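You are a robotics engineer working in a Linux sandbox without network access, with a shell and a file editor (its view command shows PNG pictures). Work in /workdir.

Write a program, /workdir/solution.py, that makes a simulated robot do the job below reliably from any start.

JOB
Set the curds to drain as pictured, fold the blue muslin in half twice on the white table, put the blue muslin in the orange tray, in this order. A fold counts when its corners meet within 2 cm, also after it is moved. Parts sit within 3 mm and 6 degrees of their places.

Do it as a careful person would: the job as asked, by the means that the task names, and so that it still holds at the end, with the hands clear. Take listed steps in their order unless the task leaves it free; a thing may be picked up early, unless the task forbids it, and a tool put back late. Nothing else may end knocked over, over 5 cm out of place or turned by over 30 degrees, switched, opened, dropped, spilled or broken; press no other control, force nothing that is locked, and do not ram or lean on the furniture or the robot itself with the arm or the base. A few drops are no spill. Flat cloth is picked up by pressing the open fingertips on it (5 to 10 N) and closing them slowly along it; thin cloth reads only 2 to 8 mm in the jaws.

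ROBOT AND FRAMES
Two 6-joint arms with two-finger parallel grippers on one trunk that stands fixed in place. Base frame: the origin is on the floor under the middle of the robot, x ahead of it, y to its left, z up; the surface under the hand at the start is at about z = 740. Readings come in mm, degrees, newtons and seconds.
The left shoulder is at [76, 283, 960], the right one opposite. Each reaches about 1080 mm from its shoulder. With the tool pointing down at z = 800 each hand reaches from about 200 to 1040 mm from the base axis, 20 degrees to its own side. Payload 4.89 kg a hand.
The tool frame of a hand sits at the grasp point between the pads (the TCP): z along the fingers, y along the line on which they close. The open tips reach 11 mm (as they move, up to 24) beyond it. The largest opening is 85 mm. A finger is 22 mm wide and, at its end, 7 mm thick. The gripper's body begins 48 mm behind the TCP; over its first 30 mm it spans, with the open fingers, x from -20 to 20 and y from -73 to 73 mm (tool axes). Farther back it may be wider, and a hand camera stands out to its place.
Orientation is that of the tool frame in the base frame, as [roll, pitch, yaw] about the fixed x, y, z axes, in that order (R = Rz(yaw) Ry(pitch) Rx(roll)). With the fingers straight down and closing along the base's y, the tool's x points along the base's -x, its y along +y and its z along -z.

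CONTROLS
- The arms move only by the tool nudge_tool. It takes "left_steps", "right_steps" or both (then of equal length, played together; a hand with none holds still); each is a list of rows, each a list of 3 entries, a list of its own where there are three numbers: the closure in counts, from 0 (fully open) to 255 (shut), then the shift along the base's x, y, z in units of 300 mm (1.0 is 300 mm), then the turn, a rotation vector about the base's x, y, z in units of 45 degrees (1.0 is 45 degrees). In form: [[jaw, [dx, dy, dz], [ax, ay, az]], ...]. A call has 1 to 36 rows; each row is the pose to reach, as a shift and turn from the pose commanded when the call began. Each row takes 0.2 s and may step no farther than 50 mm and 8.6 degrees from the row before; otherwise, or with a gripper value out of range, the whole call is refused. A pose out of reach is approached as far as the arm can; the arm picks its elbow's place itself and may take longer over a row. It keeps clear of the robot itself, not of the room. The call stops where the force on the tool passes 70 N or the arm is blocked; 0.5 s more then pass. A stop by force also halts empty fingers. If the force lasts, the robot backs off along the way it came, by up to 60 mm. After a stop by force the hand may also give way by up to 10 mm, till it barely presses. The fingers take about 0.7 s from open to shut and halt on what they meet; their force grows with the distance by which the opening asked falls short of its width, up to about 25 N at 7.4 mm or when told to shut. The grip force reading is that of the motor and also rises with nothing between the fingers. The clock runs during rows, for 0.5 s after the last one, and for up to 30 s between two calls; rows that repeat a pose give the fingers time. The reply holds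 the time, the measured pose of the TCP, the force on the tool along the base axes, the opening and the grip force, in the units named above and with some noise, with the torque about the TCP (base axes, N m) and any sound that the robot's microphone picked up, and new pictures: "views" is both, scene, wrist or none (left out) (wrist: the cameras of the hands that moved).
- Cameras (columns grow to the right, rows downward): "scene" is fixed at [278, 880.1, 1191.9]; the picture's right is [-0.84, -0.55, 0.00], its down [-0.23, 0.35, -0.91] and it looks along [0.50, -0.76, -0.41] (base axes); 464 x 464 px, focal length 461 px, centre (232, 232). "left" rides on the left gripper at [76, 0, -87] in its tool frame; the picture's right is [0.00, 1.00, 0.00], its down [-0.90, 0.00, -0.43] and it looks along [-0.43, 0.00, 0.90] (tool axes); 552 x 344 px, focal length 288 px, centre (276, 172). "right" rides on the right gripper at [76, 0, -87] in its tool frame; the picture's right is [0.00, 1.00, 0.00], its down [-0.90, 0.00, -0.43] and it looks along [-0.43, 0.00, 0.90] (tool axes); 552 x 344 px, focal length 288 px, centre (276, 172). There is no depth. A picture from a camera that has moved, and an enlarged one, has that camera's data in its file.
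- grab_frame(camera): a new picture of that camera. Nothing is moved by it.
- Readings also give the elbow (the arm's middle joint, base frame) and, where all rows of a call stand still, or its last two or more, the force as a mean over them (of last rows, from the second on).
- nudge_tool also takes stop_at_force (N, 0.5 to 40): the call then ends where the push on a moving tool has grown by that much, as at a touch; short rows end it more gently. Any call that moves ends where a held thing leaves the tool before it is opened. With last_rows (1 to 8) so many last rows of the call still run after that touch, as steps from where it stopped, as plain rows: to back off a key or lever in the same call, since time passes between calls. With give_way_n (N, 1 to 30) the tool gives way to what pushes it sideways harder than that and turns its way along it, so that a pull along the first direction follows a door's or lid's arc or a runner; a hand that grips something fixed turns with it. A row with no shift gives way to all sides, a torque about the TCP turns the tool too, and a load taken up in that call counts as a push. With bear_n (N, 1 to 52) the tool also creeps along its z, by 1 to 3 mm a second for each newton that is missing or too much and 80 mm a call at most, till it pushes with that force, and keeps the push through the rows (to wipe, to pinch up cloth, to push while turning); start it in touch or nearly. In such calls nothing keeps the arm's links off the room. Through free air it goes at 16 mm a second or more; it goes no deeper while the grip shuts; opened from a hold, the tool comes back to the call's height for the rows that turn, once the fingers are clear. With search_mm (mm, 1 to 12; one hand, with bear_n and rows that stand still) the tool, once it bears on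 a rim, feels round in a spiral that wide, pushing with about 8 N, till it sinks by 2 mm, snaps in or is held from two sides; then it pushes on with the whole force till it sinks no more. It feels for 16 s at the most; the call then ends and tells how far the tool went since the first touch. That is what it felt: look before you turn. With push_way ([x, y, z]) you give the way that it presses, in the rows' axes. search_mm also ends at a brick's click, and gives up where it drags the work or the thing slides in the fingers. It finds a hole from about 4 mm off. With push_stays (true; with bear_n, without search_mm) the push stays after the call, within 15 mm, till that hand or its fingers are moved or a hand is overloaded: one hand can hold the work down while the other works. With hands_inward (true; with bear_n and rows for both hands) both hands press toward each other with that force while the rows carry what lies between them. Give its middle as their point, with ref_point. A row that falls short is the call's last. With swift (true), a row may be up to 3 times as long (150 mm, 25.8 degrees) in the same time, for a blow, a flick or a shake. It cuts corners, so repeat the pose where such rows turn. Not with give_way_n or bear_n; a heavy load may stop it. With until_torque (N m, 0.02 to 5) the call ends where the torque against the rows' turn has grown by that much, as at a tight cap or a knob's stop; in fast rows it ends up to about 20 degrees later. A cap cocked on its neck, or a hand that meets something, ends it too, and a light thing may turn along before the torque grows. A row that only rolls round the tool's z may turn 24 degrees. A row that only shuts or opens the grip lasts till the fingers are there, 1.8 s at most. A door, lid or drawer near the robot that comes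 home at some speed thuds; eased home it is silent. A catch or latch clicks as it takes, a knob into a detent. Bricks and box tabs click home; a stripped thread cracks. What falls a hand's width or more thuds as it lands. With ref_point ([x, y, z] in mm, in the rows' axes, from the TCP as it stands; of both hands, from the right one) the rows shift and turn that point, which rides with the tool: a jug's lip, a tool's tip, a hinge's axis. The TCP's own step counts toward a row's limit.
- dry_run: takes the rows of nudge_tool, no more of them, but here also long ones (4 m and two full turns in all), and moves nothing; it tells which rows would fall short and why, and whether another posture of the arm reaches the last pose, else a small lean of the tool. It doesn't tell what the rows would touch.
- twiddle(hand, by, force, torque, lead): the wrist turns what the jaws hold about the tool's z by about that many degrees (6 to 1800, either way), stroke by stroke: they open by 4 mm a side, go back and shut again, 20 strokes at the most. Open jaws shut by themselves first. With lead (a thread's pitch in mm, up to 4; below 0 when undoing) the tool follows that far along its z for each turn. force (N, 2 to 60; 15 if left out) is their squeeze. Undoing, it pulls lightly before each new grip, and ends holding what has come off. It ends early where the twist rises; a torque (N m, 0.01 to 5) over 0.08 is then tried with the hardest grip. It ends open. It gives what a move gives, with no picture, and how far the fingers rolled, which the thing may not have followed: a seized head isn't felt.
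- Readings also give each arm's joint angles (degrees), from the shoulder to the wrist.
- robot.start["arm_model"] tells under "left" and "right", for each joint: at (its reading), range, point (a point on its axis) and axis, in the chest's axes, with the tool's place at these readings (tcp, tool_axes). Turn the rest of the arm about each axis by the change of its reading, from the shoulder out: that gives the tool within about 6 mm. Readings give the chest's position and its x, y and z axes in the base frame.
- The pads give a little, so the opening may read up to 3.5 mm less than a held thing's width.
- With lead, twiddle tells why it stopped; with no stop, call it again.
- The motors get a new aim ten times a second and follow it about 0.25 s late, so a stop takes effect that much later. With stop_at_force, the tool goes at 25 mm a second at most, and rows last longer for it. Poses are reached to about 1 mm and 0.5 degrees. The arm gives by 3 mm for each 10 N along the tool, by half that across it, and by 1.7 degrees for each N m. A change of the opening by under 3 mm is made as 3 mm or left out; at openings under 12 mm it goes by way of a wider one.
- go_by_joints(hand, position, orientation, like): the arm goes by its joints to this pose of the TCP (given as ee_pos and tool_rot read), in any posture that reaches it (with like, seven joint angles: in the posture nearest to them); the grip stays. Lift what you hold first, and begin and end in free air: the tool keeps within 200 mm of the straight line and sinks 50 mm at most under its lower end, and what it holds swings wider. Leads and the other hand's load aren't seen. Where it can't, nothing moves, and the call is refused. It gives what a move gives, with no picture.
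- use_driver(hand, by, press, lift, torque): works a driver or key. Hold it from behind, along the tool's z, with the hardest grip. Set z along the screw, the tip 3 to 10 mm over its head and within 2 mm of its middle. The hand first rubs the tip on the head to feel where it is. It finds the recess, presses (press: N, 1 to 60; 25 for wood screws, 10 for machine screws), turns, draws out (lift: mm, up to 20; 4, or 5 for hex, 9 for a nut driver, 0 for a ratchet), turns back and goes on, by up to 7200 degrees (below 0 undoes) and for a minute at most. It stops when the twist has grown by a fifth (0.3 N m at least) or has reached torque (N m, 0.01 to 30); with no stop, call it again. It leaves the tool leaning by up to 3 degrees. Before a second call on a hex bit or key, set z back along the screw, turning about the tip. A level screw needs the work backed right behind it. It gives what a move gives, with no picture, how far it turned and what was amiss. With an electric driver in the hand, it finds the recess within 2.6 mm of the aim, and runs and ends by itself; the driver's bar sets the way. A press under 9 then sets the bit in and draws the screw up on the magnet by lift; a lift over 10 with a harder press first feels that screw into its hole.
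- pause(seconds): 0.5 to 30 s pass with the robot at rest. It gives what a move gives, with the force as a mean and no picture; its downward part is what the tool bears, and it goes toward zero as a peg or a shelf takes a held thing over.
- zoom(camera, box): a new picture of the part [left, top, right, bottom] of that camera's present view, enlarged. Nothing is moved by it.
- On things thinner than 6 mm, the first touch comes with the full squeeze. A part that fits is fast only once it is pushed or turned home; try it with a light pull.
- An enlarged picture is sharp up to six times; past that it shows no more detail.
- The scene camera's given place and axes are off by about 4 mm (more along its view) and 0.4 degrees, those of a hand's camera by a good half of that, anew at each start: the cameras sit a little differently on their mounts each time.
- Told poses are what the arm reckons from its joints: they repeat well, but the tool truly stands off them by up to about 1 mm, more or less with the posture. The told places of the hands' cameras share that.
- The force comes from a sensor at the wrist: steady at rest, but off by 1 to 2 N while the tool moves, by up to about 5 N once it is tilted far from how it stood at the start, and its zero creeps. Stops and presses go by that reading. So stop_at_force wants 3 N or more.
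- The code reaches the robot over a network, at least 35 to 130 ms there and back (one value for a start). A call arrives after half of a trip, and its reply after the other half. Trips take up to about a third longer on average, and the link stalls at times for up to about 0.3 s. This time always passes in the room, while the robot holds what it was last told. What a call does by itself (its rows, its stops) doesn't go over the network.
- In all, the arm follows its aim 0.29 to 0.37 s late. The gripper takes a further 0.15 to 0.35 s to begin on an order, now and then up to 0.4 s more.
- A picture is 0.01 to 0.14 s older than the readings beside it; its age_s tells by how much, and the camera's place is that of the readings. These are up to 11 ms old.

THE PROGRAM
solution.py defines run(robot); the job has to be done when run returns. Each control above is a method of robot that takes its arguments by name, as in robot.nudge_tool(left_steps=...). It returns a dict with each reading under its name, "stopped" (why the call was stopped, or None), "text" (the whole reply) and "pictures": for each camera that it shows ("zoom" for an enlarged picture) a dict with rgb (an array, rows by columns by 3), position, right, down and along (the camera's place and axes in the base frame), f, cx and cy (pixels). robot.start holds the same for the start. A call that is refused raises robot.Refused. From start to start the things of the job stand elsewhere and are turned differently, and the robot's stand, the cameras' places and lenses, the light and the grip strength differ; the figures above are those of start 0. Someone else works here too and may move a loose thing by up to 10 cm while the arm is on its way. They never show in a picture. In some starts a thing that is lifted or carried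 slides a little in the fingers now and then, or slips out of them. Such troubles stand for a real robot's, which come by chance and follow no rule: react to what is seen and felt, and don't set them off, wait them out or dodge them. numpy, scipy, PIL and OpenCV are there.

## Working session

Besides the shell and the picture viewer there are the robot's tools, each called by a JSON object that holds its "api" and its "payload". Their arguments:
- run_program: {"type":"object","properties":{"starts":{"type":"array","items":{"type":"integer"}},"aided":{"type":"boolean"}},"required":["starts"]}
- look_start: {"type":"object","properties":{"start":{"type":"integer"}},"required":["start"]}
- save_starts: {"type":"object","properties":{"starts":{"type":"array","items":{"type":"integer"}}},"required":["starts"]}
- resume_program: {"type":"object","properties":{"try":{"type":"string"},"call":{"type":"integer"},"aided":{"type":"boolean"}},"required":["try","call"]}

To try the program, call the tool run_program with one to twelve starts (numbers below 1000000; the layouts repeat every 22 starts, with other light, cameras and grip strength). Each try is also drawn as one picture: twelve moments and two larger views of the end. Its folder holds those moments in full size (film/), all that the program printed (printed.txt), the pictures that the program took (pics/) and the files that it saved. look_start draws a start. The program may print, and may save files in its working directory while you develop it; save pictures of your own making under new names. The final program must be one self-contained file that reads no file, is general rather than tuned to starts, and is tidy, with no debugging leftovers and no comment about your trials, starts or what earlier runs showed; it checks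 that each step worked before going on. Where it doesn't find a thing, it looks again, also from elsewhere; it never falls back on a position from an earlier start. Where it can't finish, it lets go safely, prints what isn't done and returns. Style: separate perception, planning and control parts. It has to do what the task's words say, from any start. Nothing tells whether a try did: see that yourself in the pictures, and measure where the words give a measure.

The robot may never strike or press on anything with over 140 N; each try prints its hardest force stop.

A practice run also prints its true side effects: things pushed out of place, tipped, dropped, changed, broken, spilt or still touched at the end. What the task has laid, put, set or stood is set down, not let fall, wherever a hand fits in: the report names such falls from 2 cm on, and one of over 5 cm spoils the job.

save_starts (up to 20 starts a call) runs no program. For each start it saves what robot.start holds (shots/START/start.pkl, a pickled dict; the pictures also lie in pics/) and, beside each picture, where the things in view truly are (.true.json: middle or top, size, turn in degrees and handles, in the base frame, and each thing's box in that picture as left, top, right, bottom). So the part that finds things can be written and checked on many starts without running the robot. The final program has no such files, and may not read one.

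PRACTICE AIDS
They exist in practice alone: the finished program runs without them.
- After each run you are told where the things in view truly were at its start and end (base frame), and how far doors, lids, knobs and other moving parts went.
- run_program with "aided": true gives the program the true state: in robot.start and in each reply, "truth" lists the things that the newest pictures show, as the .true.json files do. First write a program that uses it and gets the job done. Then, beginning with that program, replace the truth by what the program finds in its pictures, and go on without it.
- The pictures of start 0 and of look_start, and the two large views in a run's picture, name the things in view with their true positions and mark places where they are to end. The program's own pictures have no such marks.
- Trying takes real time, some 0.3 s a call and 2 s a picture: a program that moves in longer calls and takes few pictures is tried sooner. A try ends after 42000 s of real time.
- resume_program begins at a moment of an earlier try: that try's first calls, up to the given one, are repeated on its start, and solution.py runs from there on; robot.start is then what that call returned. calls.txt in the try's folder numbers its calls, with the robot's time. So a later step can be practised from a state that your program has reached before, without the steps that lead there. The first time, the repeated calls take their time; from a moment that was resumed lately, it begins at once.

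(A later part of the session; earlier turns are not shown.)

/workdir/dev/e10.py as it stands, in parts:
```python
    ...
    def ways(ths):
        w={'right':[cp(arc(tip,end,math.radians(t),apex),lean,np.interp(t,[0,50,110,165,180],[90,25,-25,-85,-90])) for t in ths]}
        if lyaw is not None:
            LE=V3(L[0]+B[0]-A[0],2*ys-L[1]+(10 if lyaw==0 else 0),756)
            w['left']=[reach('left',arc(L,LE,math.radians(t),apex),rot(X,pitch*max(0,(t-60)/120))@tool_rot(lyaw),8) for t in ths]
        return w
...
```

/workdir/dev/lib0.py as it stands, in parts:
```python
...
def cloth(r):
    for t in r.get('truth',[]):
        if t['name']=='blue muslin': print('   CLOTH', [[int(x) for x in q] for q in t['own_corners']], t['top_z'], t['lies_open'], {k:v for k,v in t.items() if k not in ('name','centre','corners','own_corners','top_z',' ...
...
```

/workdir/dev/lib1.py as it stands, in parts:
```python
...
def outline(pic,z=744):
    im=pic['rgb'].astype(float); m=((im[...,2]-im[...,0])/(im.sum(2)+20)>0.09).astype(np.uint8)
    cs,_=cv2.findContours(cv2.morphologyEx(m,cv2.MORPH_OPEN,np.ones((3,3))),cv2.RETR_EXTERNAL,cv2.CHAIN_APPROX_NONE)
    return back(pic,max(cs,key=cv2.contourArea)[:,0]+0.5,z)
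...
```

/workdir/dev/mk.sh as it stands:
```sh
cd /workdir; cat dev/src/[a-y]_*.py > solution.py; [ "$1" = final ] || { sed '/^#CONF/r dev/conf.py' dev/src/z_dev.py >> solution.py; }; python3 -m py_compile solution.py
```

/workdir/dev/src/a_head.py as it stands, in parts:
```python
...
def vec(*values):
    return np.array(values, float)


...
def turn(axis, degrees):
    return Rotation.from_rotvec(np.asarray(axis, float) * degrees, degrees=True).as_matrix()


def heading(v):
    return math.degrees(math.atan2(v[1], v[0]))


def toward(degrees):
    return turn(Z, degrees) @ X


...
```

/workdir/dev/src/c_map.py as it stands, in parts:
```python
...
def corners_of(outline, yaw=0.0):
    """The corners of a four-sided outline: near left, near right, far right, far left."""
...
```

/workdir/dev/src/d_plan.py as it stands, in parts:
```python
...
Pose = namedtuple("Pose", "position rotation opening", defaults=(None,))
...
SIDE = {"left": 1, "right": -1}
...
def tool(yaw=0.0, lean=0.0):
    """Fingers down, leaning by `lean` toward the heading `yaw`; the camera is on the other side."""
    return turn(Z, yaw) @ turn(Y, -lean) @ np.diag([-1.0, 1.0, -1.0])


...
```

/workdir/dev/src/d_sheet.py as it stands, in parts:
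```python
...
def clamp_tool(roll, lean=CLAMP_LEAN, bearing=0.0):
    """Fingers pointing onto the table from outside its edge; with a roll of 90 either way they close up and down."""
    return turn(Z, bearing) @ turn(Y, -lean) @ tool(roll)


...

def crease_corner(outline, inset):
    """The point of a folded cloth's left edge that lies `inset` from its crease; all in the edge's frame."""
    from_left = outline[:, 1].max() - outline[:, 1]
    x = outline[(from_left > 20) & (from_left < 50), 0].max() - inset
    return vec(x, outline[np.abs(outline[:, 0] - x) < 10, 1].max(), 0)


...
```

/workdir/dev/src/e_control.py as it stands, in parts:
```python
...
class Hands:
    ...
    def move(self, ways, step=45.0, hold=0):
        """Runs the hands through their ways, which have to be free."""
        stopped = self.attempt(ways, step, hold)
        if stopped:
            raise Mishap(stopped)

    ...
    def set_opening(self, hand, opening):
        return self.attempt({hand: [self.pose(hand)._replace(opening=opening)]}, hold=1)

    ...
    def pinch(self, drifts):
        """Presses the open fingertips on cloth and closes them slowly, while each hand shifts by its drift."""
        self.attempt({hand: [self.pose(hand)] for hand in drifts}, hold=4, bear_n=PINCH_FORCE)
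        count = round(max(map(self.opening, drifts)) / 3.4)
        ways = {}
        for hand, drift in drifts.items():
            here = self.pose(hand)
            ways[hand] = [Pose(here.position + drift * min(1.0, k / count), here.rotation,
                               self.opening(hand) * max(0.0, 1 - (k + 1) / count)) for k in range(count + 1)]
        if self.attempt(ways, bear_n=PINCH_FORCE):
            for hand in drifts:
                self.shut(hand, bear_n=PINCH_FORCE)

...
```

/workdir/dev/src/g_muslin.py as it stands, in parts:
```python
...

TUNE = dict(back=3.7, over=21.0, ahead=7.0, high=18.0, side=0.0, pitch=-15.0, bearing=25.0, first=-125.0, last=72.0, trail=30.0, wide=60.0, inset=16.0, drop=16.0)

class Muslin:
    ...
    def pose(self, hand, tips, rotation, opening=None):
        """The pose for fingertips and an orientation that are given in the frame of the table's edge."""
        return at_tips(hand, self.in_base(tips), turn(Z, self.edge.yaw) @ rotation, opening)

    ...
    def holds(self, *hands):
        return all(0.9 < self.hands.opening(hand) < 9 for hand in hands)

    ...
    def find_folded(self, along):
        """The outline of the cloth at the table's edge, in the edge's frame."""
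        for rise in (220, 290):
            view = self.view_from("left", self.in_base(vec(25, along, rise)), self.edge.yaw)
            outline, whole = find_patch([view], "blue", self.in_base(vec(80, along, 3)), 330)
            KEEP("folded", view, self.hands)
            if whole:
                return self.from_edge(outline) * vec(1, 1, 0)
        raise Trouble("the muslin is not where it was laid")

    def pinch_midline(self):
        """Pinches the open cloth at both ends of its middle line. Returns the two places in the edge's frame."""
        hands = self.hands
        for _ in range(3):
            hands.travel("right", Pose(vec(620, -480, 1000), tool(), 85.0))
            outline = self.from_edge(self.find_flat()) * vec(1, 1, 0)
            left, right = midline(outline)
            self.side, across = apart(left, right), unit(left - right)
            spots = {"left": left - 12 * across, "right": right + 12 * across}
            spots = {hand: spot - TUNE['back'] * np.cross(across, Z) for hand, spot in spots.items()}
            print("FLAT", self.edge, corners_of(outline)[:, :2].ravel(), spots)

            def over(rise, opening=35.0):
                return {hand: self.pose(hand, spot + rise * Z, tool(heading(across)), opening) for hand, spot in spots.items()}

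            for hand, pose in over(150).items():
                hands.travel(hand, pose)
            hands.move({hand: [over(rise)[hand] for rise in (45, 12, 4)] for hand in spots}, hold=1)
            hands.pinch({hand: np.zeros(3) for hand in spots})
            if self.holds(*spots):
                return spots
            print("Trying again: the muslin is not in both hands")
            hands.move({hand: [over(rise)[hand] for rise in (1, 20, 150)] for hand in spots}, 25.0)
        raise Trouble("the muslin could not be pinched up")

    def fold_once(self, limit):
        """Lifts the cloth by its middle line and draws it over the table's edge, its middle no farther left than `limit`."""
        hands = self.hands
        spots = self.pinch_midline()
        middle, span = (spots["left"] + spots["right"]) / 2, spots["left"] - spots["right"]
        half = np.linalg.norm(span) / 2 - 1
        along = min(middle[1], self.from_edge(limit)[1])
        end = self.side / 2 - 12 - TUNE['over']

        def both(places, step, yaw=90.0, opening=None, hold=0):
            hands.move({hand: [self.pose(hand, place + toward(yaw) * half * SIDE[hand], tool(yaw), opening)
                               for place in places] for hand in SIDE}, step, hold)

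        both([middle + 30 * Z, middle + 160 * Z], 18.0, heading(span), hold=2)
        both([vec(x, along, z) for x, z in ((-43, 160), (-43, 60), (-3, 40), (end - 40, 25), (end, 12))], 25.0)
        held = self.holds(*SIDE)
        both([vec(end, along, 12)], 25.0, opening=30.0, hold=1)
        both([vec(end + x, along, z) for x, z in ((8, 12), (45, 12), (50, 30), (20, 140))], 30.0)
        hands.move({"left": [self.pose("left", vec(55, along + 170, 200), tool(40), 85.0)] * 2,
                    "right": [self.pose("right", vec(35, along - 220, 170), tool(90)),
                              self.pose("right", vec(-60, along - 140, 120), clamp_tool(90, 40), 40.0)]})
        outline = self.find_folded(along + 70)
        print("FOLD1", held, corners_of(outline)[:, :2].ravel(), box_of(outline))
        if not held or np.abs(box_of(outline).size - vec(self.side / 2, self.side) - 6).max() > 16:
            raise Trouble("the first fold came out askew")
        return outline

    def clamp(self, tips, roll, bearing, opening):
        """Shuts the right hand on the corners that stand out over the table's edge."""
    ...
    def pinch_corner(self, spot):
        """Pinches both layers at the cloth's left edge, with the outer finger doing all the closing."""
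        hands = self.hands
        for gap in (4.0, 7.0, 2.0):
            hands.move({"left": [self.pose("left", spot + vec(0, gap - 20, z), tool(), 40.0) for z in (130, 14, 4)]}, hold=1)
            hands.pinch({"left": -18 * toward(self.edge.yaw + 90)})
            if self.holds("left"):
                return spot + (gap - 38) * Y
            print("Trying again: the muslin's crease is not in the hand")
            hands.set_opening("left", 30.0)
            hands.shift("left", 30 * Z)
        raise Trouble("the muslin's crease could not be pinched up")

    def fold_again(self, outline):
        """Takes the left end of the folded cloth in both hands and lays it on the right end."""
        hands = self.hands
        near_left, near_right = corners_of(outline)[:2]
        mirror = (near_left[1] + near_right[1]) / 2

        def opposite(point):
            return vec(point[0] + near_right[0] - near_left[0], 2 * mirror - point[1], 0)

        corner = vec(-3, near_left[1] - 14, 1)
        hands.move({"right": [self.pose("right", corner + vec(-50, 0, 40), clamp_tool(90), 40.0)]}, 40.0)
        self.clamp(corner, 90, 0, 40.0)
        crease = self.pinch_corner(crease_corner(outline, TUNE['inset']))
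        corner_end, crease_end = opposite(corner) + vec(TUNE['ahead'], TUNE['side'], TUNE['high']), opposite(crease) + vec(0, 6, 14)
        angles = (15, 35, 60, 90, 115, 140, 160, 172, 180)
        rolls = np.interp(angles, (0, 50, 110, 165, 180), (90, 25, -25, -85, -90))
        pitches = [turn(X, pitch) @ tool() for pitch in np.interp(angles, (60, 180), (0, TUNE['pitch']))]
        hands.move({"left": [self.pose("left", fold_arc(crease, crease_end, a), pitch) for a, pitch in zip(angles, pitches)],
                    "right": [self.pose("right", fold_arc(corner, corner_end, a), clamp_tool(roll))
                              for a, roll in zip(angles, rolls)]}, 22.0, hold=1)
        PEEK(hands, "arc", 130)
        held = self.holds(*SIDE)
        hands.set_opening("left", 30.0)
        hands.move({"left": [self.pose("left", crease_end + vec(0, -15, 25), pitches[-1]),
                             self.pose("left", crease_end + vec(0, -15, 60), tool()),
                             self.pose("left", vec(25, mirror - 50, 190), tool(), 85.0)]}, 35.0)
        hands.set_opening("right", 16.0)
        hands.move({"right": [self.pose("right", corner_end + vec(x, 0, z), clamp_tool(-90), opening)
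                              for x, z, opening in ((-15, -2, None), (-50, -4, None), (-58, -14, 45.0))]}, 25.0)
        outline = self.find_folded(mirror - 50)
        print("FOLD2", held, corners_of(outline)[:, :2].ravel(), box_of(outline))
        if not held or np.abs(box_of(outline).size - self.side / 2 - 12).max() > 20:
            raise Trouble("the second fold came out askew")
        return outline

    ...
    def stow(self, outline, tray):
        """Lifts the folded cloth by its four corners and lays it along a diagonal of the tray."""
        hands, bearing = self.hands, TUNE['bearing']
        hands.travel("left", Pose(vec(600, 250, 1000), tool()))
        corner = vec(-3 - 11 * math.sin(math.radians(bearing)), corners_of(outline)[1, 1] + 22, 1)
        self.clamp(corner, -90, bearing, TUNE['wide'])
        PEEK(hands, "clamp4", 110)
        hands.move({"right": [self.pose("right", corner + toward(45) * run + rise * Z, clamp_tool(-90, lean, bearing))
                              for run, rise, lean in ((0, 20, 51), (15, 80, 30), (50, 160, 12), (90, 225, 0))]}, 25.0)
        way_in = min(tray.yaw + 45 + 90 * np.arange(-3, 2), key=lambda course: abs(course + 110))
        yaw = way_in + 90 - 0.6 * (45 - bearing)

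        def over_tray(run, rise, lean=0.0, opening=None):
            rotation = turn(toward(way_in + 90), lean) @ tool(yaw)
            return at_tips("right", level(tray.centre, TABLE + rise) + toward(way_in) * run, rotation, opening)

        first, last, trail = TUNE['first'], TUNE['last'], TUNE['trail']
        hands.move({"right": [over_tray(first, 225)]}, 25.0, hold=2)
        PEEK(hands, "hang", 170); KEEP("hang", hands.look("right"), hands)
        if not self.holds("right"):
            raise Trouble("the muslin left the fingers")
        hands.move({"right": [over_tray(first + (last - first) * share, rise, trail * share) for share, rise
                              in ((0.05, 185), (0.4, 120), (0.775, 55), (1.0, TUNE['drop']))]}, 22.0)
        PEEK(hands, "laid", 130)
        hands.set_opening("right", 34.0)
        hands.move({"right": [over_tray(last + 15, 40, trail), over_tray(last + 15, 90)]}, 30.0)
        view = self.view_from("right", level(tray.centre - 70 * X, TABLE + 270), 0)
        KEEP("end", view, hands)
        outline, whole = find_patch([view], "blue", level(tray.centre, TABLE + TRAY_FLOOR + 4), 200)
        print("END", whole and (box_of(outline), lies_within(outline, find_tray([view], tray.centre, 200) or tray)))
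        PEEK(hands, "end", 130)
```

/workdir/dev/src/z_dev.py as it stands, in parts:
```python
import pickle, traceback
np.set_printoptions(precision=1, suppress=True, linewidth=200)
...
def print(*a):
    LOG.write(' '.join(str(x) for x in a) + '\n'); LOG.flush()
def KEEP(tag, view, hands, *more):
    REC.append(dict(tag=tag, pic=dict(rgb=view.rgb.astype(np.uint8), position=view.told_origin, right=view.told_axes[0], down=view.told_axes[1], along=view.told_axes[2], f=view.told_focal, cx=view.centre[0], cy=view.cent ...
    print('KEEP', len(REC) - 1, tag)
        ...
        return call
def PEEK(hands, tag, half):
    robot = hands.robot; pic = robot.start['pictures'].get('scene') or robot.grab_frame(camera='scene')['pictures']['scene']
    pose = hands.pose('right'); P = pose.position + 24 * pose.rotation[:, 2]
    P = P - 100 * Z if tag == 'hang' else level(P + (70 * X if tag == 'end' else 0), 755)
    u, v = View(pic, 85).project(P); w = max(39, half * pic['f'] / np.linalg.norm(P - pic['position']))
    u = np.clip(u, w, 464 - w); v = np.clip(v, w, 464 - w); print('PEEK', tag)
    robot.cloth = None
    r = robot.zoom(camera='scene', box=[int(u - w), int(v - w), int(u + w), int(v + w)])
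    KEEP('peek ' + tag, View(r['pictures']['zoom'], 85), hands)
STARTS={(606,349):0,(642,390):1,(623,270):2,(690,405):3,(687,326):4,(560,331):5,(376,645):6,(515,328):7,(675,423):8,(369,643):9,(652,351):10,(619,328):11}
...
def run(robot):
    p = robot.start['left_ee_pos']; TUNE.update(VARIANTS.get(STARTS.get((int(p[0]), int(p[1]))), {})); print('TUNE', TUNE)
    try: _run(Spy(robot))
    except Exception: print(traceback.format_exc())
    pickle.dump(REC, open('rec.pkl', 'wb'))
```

View /workdir/dev/g.png

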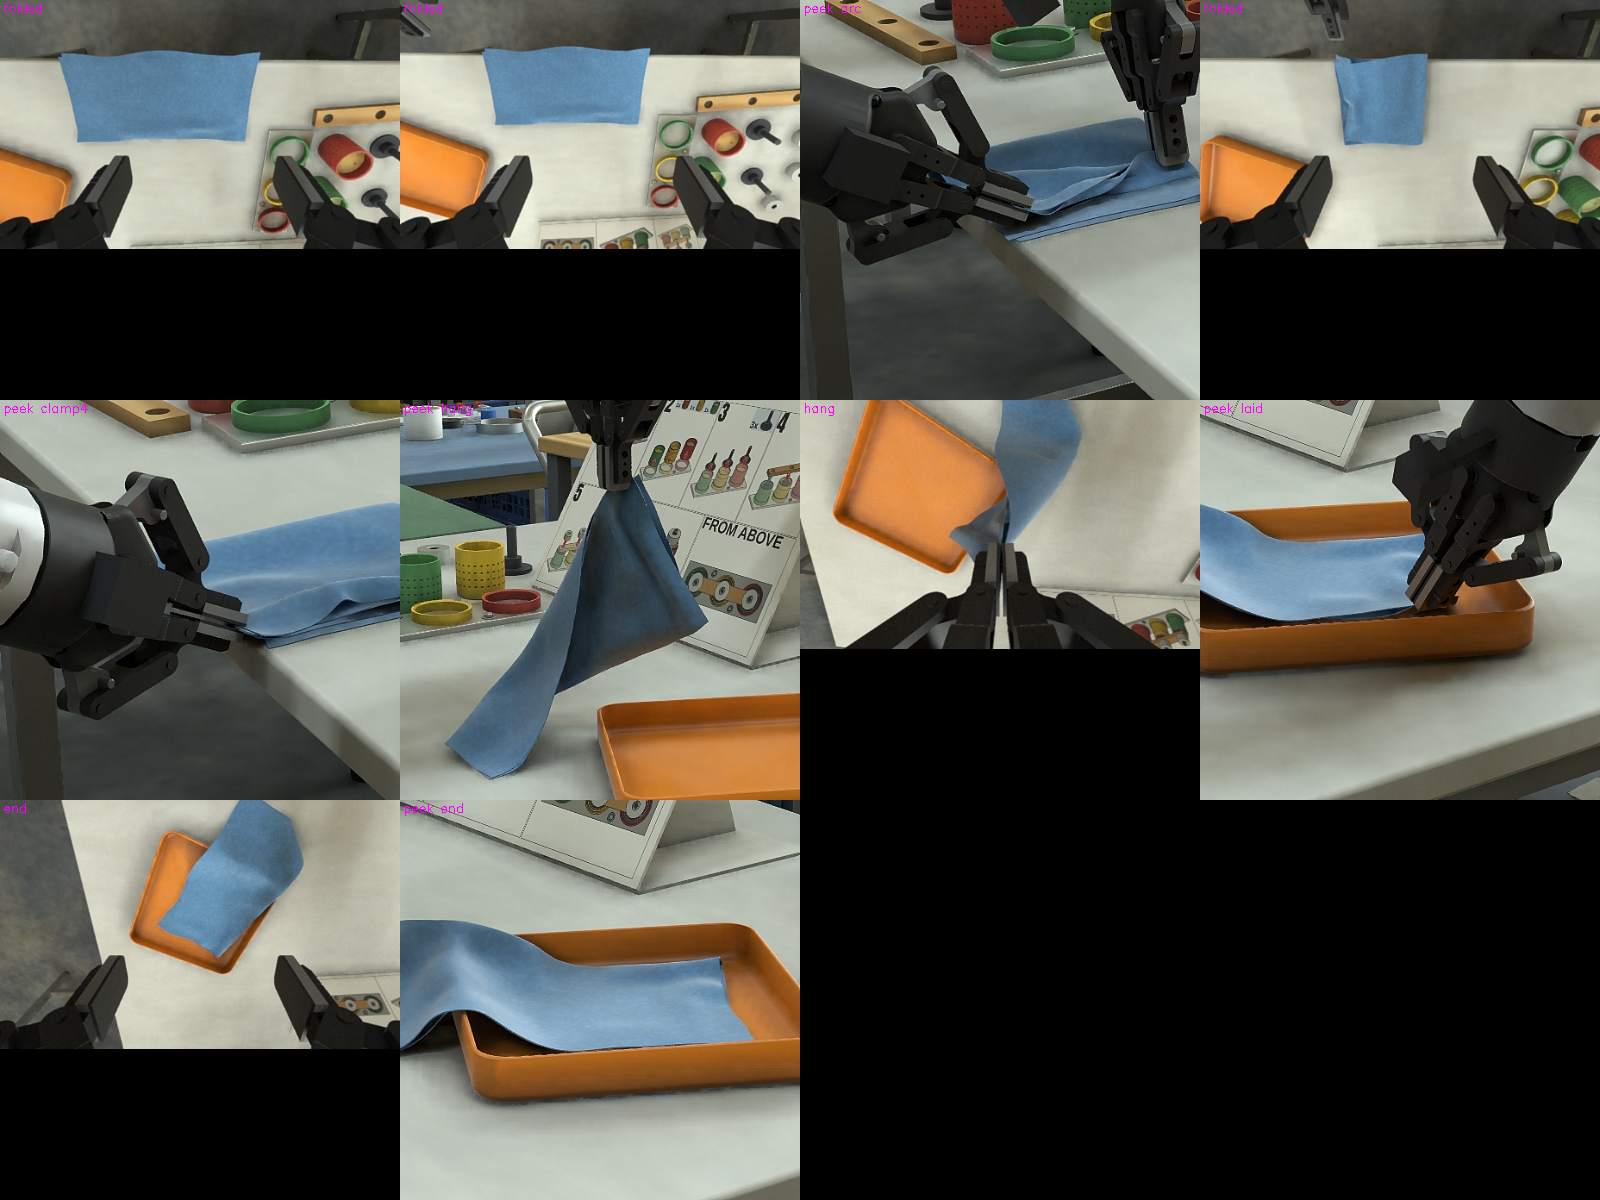

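```bash
cd /workdir && python3 - <<'E'
p='/workdir/dev/src/d_sheet.py'; s=open(p).read()
s=s.replace('''def crease_corner(''','''def near_corner(outline, side):
    """The corner that just encloses all layers at the near left (side 1) or near right (side -1) of a folded cloth."""
    near = outline[np.linalg.norm(outline - corners_of(outline)[0 if side > 0 else 1], axis=1) < 22]
    return vec(near[:, 0].min(), side * (side * near[:, 1]).max(), 0)


def crease_corner(''')
open(p,'w').write(s)
p='/workdir/dev/src/e_control.py'; s=open(p).read()
s=s.replace('''            ways[hand] = [Pose(here.position + drift * min(1.0, k / count), here.rotation,
                               self.opening(hand) * max(0.0, 1 - (k + 1) / count)) for k in range(count + 1)]
''','''            openings = self.opening(hand) * (1 - np.arange(1, count + 2) / count)
            ways[hand] = [Pose(here.position + drift * min(1.0, k / count), here.rotation, opening * (opening > TUNE['jump']))
                          for k, opening in enumerate(openings)]
''')
open(p,'w').write(s)
p='/workdir/dev/src/g_muslin.py'; s=open(p).read()
s=s.replace("TUNE = dict(back=3.7, over=21.0,","TUNE = dict(jump=0.0, inset1=6.0, slant=1.0, drift=22.0, sweep=12.0, lean1=0.0, back=0.0, over=26.0,")
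s=s.replace('''{"left": left - 12 * across, "right": right + 12 * across}''','''{"left": left - TUNE['inset1'] * across, "right": right + TUNE['inset1'] * across}''')
s=s.replace('''        def both(places, step, yaw=90.0, opening=None, hold=0):
            hands.move({hand: [self.pose(hand, place + toward(yaw) * half * SIDE[hand], tool(yaw), opening)
''','''        def both(places, step, yaw=90.0 - TUNE['slant'], opening=None, hold=0, lean=0.0):
            hands.move({hand: [self.pose(hand, place + toward(yaw) * half * SIDE[hand], turn(Y, lean) @ tool(yaw), opening)
''')
s=s.replace('''18.0, heading(span), hold=2)
        both([vec(x, along, z) for x, z in ((-43, 160), (-43, 60), (-3, 40), (end - 40, 25), (end, 12))], 25.0)
        held = self.holds(*SIDE)
        both([vec(end, along, 12)], 25.0, opening=30.0, hold=1)
        both([vec(end + x, along, z) for x, z in ((8, 12), (45, 12), (50, 30), (20, 140))], 30.0)
''','''18.0, heading(span), hold=2)
        NOTE("lift", hands)
        both([vec(x, along, z) for x, z in ((-43, 160), (-43, 60), (-3, 40))], 25.0)
        both([vec(x, along, z) for x, z in ((end - 40, 25), (end, 12))], 25.0, lean=TUNE['lean1'])
        held = self.holds(*SIDE)
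        NOTE("lay", hands)
        both([vec(end, along, 12)], 25.0, opening=30.0, hold=1, lean=TUNE['lean1'])
        both([vec(end + x, along, z) for x, z in ((8, TUNE['sweep']), (45, TUNE['sweep']), (50, 30), (20, 140))], 30.0)
        NOTE("fold1", hands)
''')
s=s.replace("for rise in (220, 290):","for rise in (260, 320):")
s=s.replace("outline = self.find_folded(along + 70)","outline = self.find_folded(along + 40)")
s=s.replace("near_left, near_right = corners_of(outline)[:2]","near_left, near_right = near_corner(outline, 1), near_corner(outline, -1)")
s=s.replace("corner = vec(-3, near_left[1] - 14, 1)","corner = vec(-3, near_left[1] - 16, 1)")
s=s.replace('''clamp_tool(90), 40.0)]}, 40.0)
        self.clamp(corner, 90, 0, 40.0)
''','''clamp_tool(90), 50.0)]}, 40.0)
        self.clamp(corner, 90, 0, 50.0)
        NOTE("clampA", hands)
''')
s=s.replace('''hands.pinch({"left": -18 * toward(self.edge.yaw + 90)})''','''hands.pinch({"left": -TUNE['drift'] * toward(self.edge.yaw + 90)})''')
s=s.replace("return spot + (gap - 38) * Y","return spot + (gap - 18 - TUNE['drift']) * Y")
s=s.replace('''        corner_end, crease_end = opposite''','''        NOTE("pinchB", hands)
        corner_end, crease_end = opposite''')
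s=s.replace('''        PEEK(hands, "arc", 130)
''','''        NOTE("arc", hands); PEEK(hands, "arc", 130)
''')
s=s.replace('''        hands.set_opening("right", 16.0)
''','''        NOTE("leftoff", hands)
        hands.set_opening("right", 16.0)
        NOTE("open", hands)
''')
s=s.replace('''        outline = self.find_folded(mirror - 50)
''','''        outline = self.find_folded(mirror - 50)
        NOTE("fold2", hands)
''')
s=s.replace("corners_of(outline)[1, 1] + 22, 1)","near_corner(outline, -1)[1] + 22, 1)")
s=s.replace('''PEEK(hands, "clamp4", 110)''','''NOTE("clamp4", hands); PEEK(hands, "clamp4", 110)''')
s=s.replace('''PEEK(hands, "hang", 170); KEEP''','''NOTE("hang", hands); KEEP''')
s=s.replace('''PEEK(hands, "laid", 130)''','''NOTE("laid", hands); PEEK(hands, "laid", 130)''')
s=s.replace('''        PEEK(hands, "end", 130)''','''        NOTE("end", hands); PEEK(hands, "end", 130)''')
open(p,'w').write(s)
p='/workdir/dev/src/z_dev.py'; s=open(p).read()
s=s.replace("def PEEK(","""def NOTE(tag, hands):
    t = [t for t in hands.state.get('truth', []) if t['name'] == 'blue muslin']
    if t: print('NOTE', tag, json.dumps([t[0]['own_corners'], t[0]['top_z'], [hands.state[h + '_grip_width'] for h in SIDE], [hands.state[h + '_grasp_force'] for h in SIDE]]))
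def PEEK(""").replace("import pickle, traceback","import json, pickle, traceback")
open(p,'w').write(s)
E
cat > dev/st.py <<'E'
import sys,glob,json,re,itertools,numpy as np
np.set_printoptions(precision=0,suppress=True,linewidth=200)
tags=sys.argv[2].split(',') if len(sys.argv)>2 else None
f=lambda v:'('+','.join('%d'%round(x) for x in v)+')'
for d in sorted(glob.glob('/workdir/runs/%s_start*'%sys.argv[1]),key=lambda s:int(s.split('start')[1])):
    out=[]
    for l in open(d+'/log.txt'):
        if l.startswith('VAR'): out.append(l[4:].strip().replace("'","").replace(': ','='))
        if l.startswith('Trying') or 'Trouble:' in l or 'Mishap:' in l or 'Error' in l or l.startswith('Not done'): out.append('<'+l.strip()[-50:]+'>')
        if not l.startswith('NOTE'): continue
        _,tag,j=l.split(' ',2); C,top,w,F=json.loads(j); C=np.array(C)
        if tags and tag not in tags: continue
        A=(C[0]+C[3])/2; B=(C[1]+C[2])/2; sp=max(np.linalg.norm(a-b) for a,b in itertools.combinations(C,2))
        if tag in('lift','lay'): out.append('%s dA%s dB%s w%s F%s'%(tag,f(C[0]-C[3]),f(C[1]-C[2]),w,f(F)))
        elif tag=='fold1': out.append('%s A%s B%s dA%s dB%s'%(tag,f(A-[601,0,741]),f(B-[601,0,741]),f(C[0]-C[3]),f(C[1]-C[2]))); B1=B
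        elif tag in('clampA','pinchB'): out.append('%s B+%s w%s'%(tag,f((B-B1)[:2]),w[tag=='clampA']))
        elif tag in('hang','laid','end'): out.append('%s *%.0f* e%s%s'%(tag,sp,f(A-B),' w%s'%w[1] if tag=='hang' else ' top%d'%top if tag=='end' else ''))
        else: out.append('%s *%.0f* e%s'%(tag,sp,f(A-B))+(' B%s dA%s dB%s'%(f((B-[601,0,741])[::2]),f(C[0]-C[3]),f(C[1]-C[2])) if tag=='fold2' else ' w%s'%w[1] if tag=='clamp4' else ''))
    print(d.split('start')[1]+':',' | '.join(out))
E
python3 - <<'E'
p='/workdir/dev/src/z_dev.py'; s=open(p).read()
s=s.replace("TUNE.update(VARIANTS.get(STARTS.get((int(p[0]), int(p[1]))), {})); print('TUNE', TUNE)","v = VARIANTS.get(STARTS.get((int(p[0]), int(p[1]))), {}); TUNE.update(v); print('VAR', v)")
open(p,'w').write(s)
E
cat > dev/conf.py <<'E'
MODE = "cloth"
VARIANTS = {0: dict(inset1=3), 1: dict(inset1=6, jump=8), 2: dict(inset1=9, jump=8), 3: dict(inset1=19), 4: dict(inset1=0, drift=20, trail=0),
            5: dict(inset1=6, lean1=25, drift=24), 6: dict(inset1=6, sweep=8, trail=45), 7: dict(inset1=19, jump=8, lean1=25), 8: dict(inset1=3, lean1=40, high=12),
            9: dict(inset1=6, over=32, drop=10), 10: dict(inset1=9, sweep=6, trail=0), 11: dict(inset1=6, over=29, jump=8, high=24)}
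E
sh dev/mk.sh
```

```text
(no output)
```

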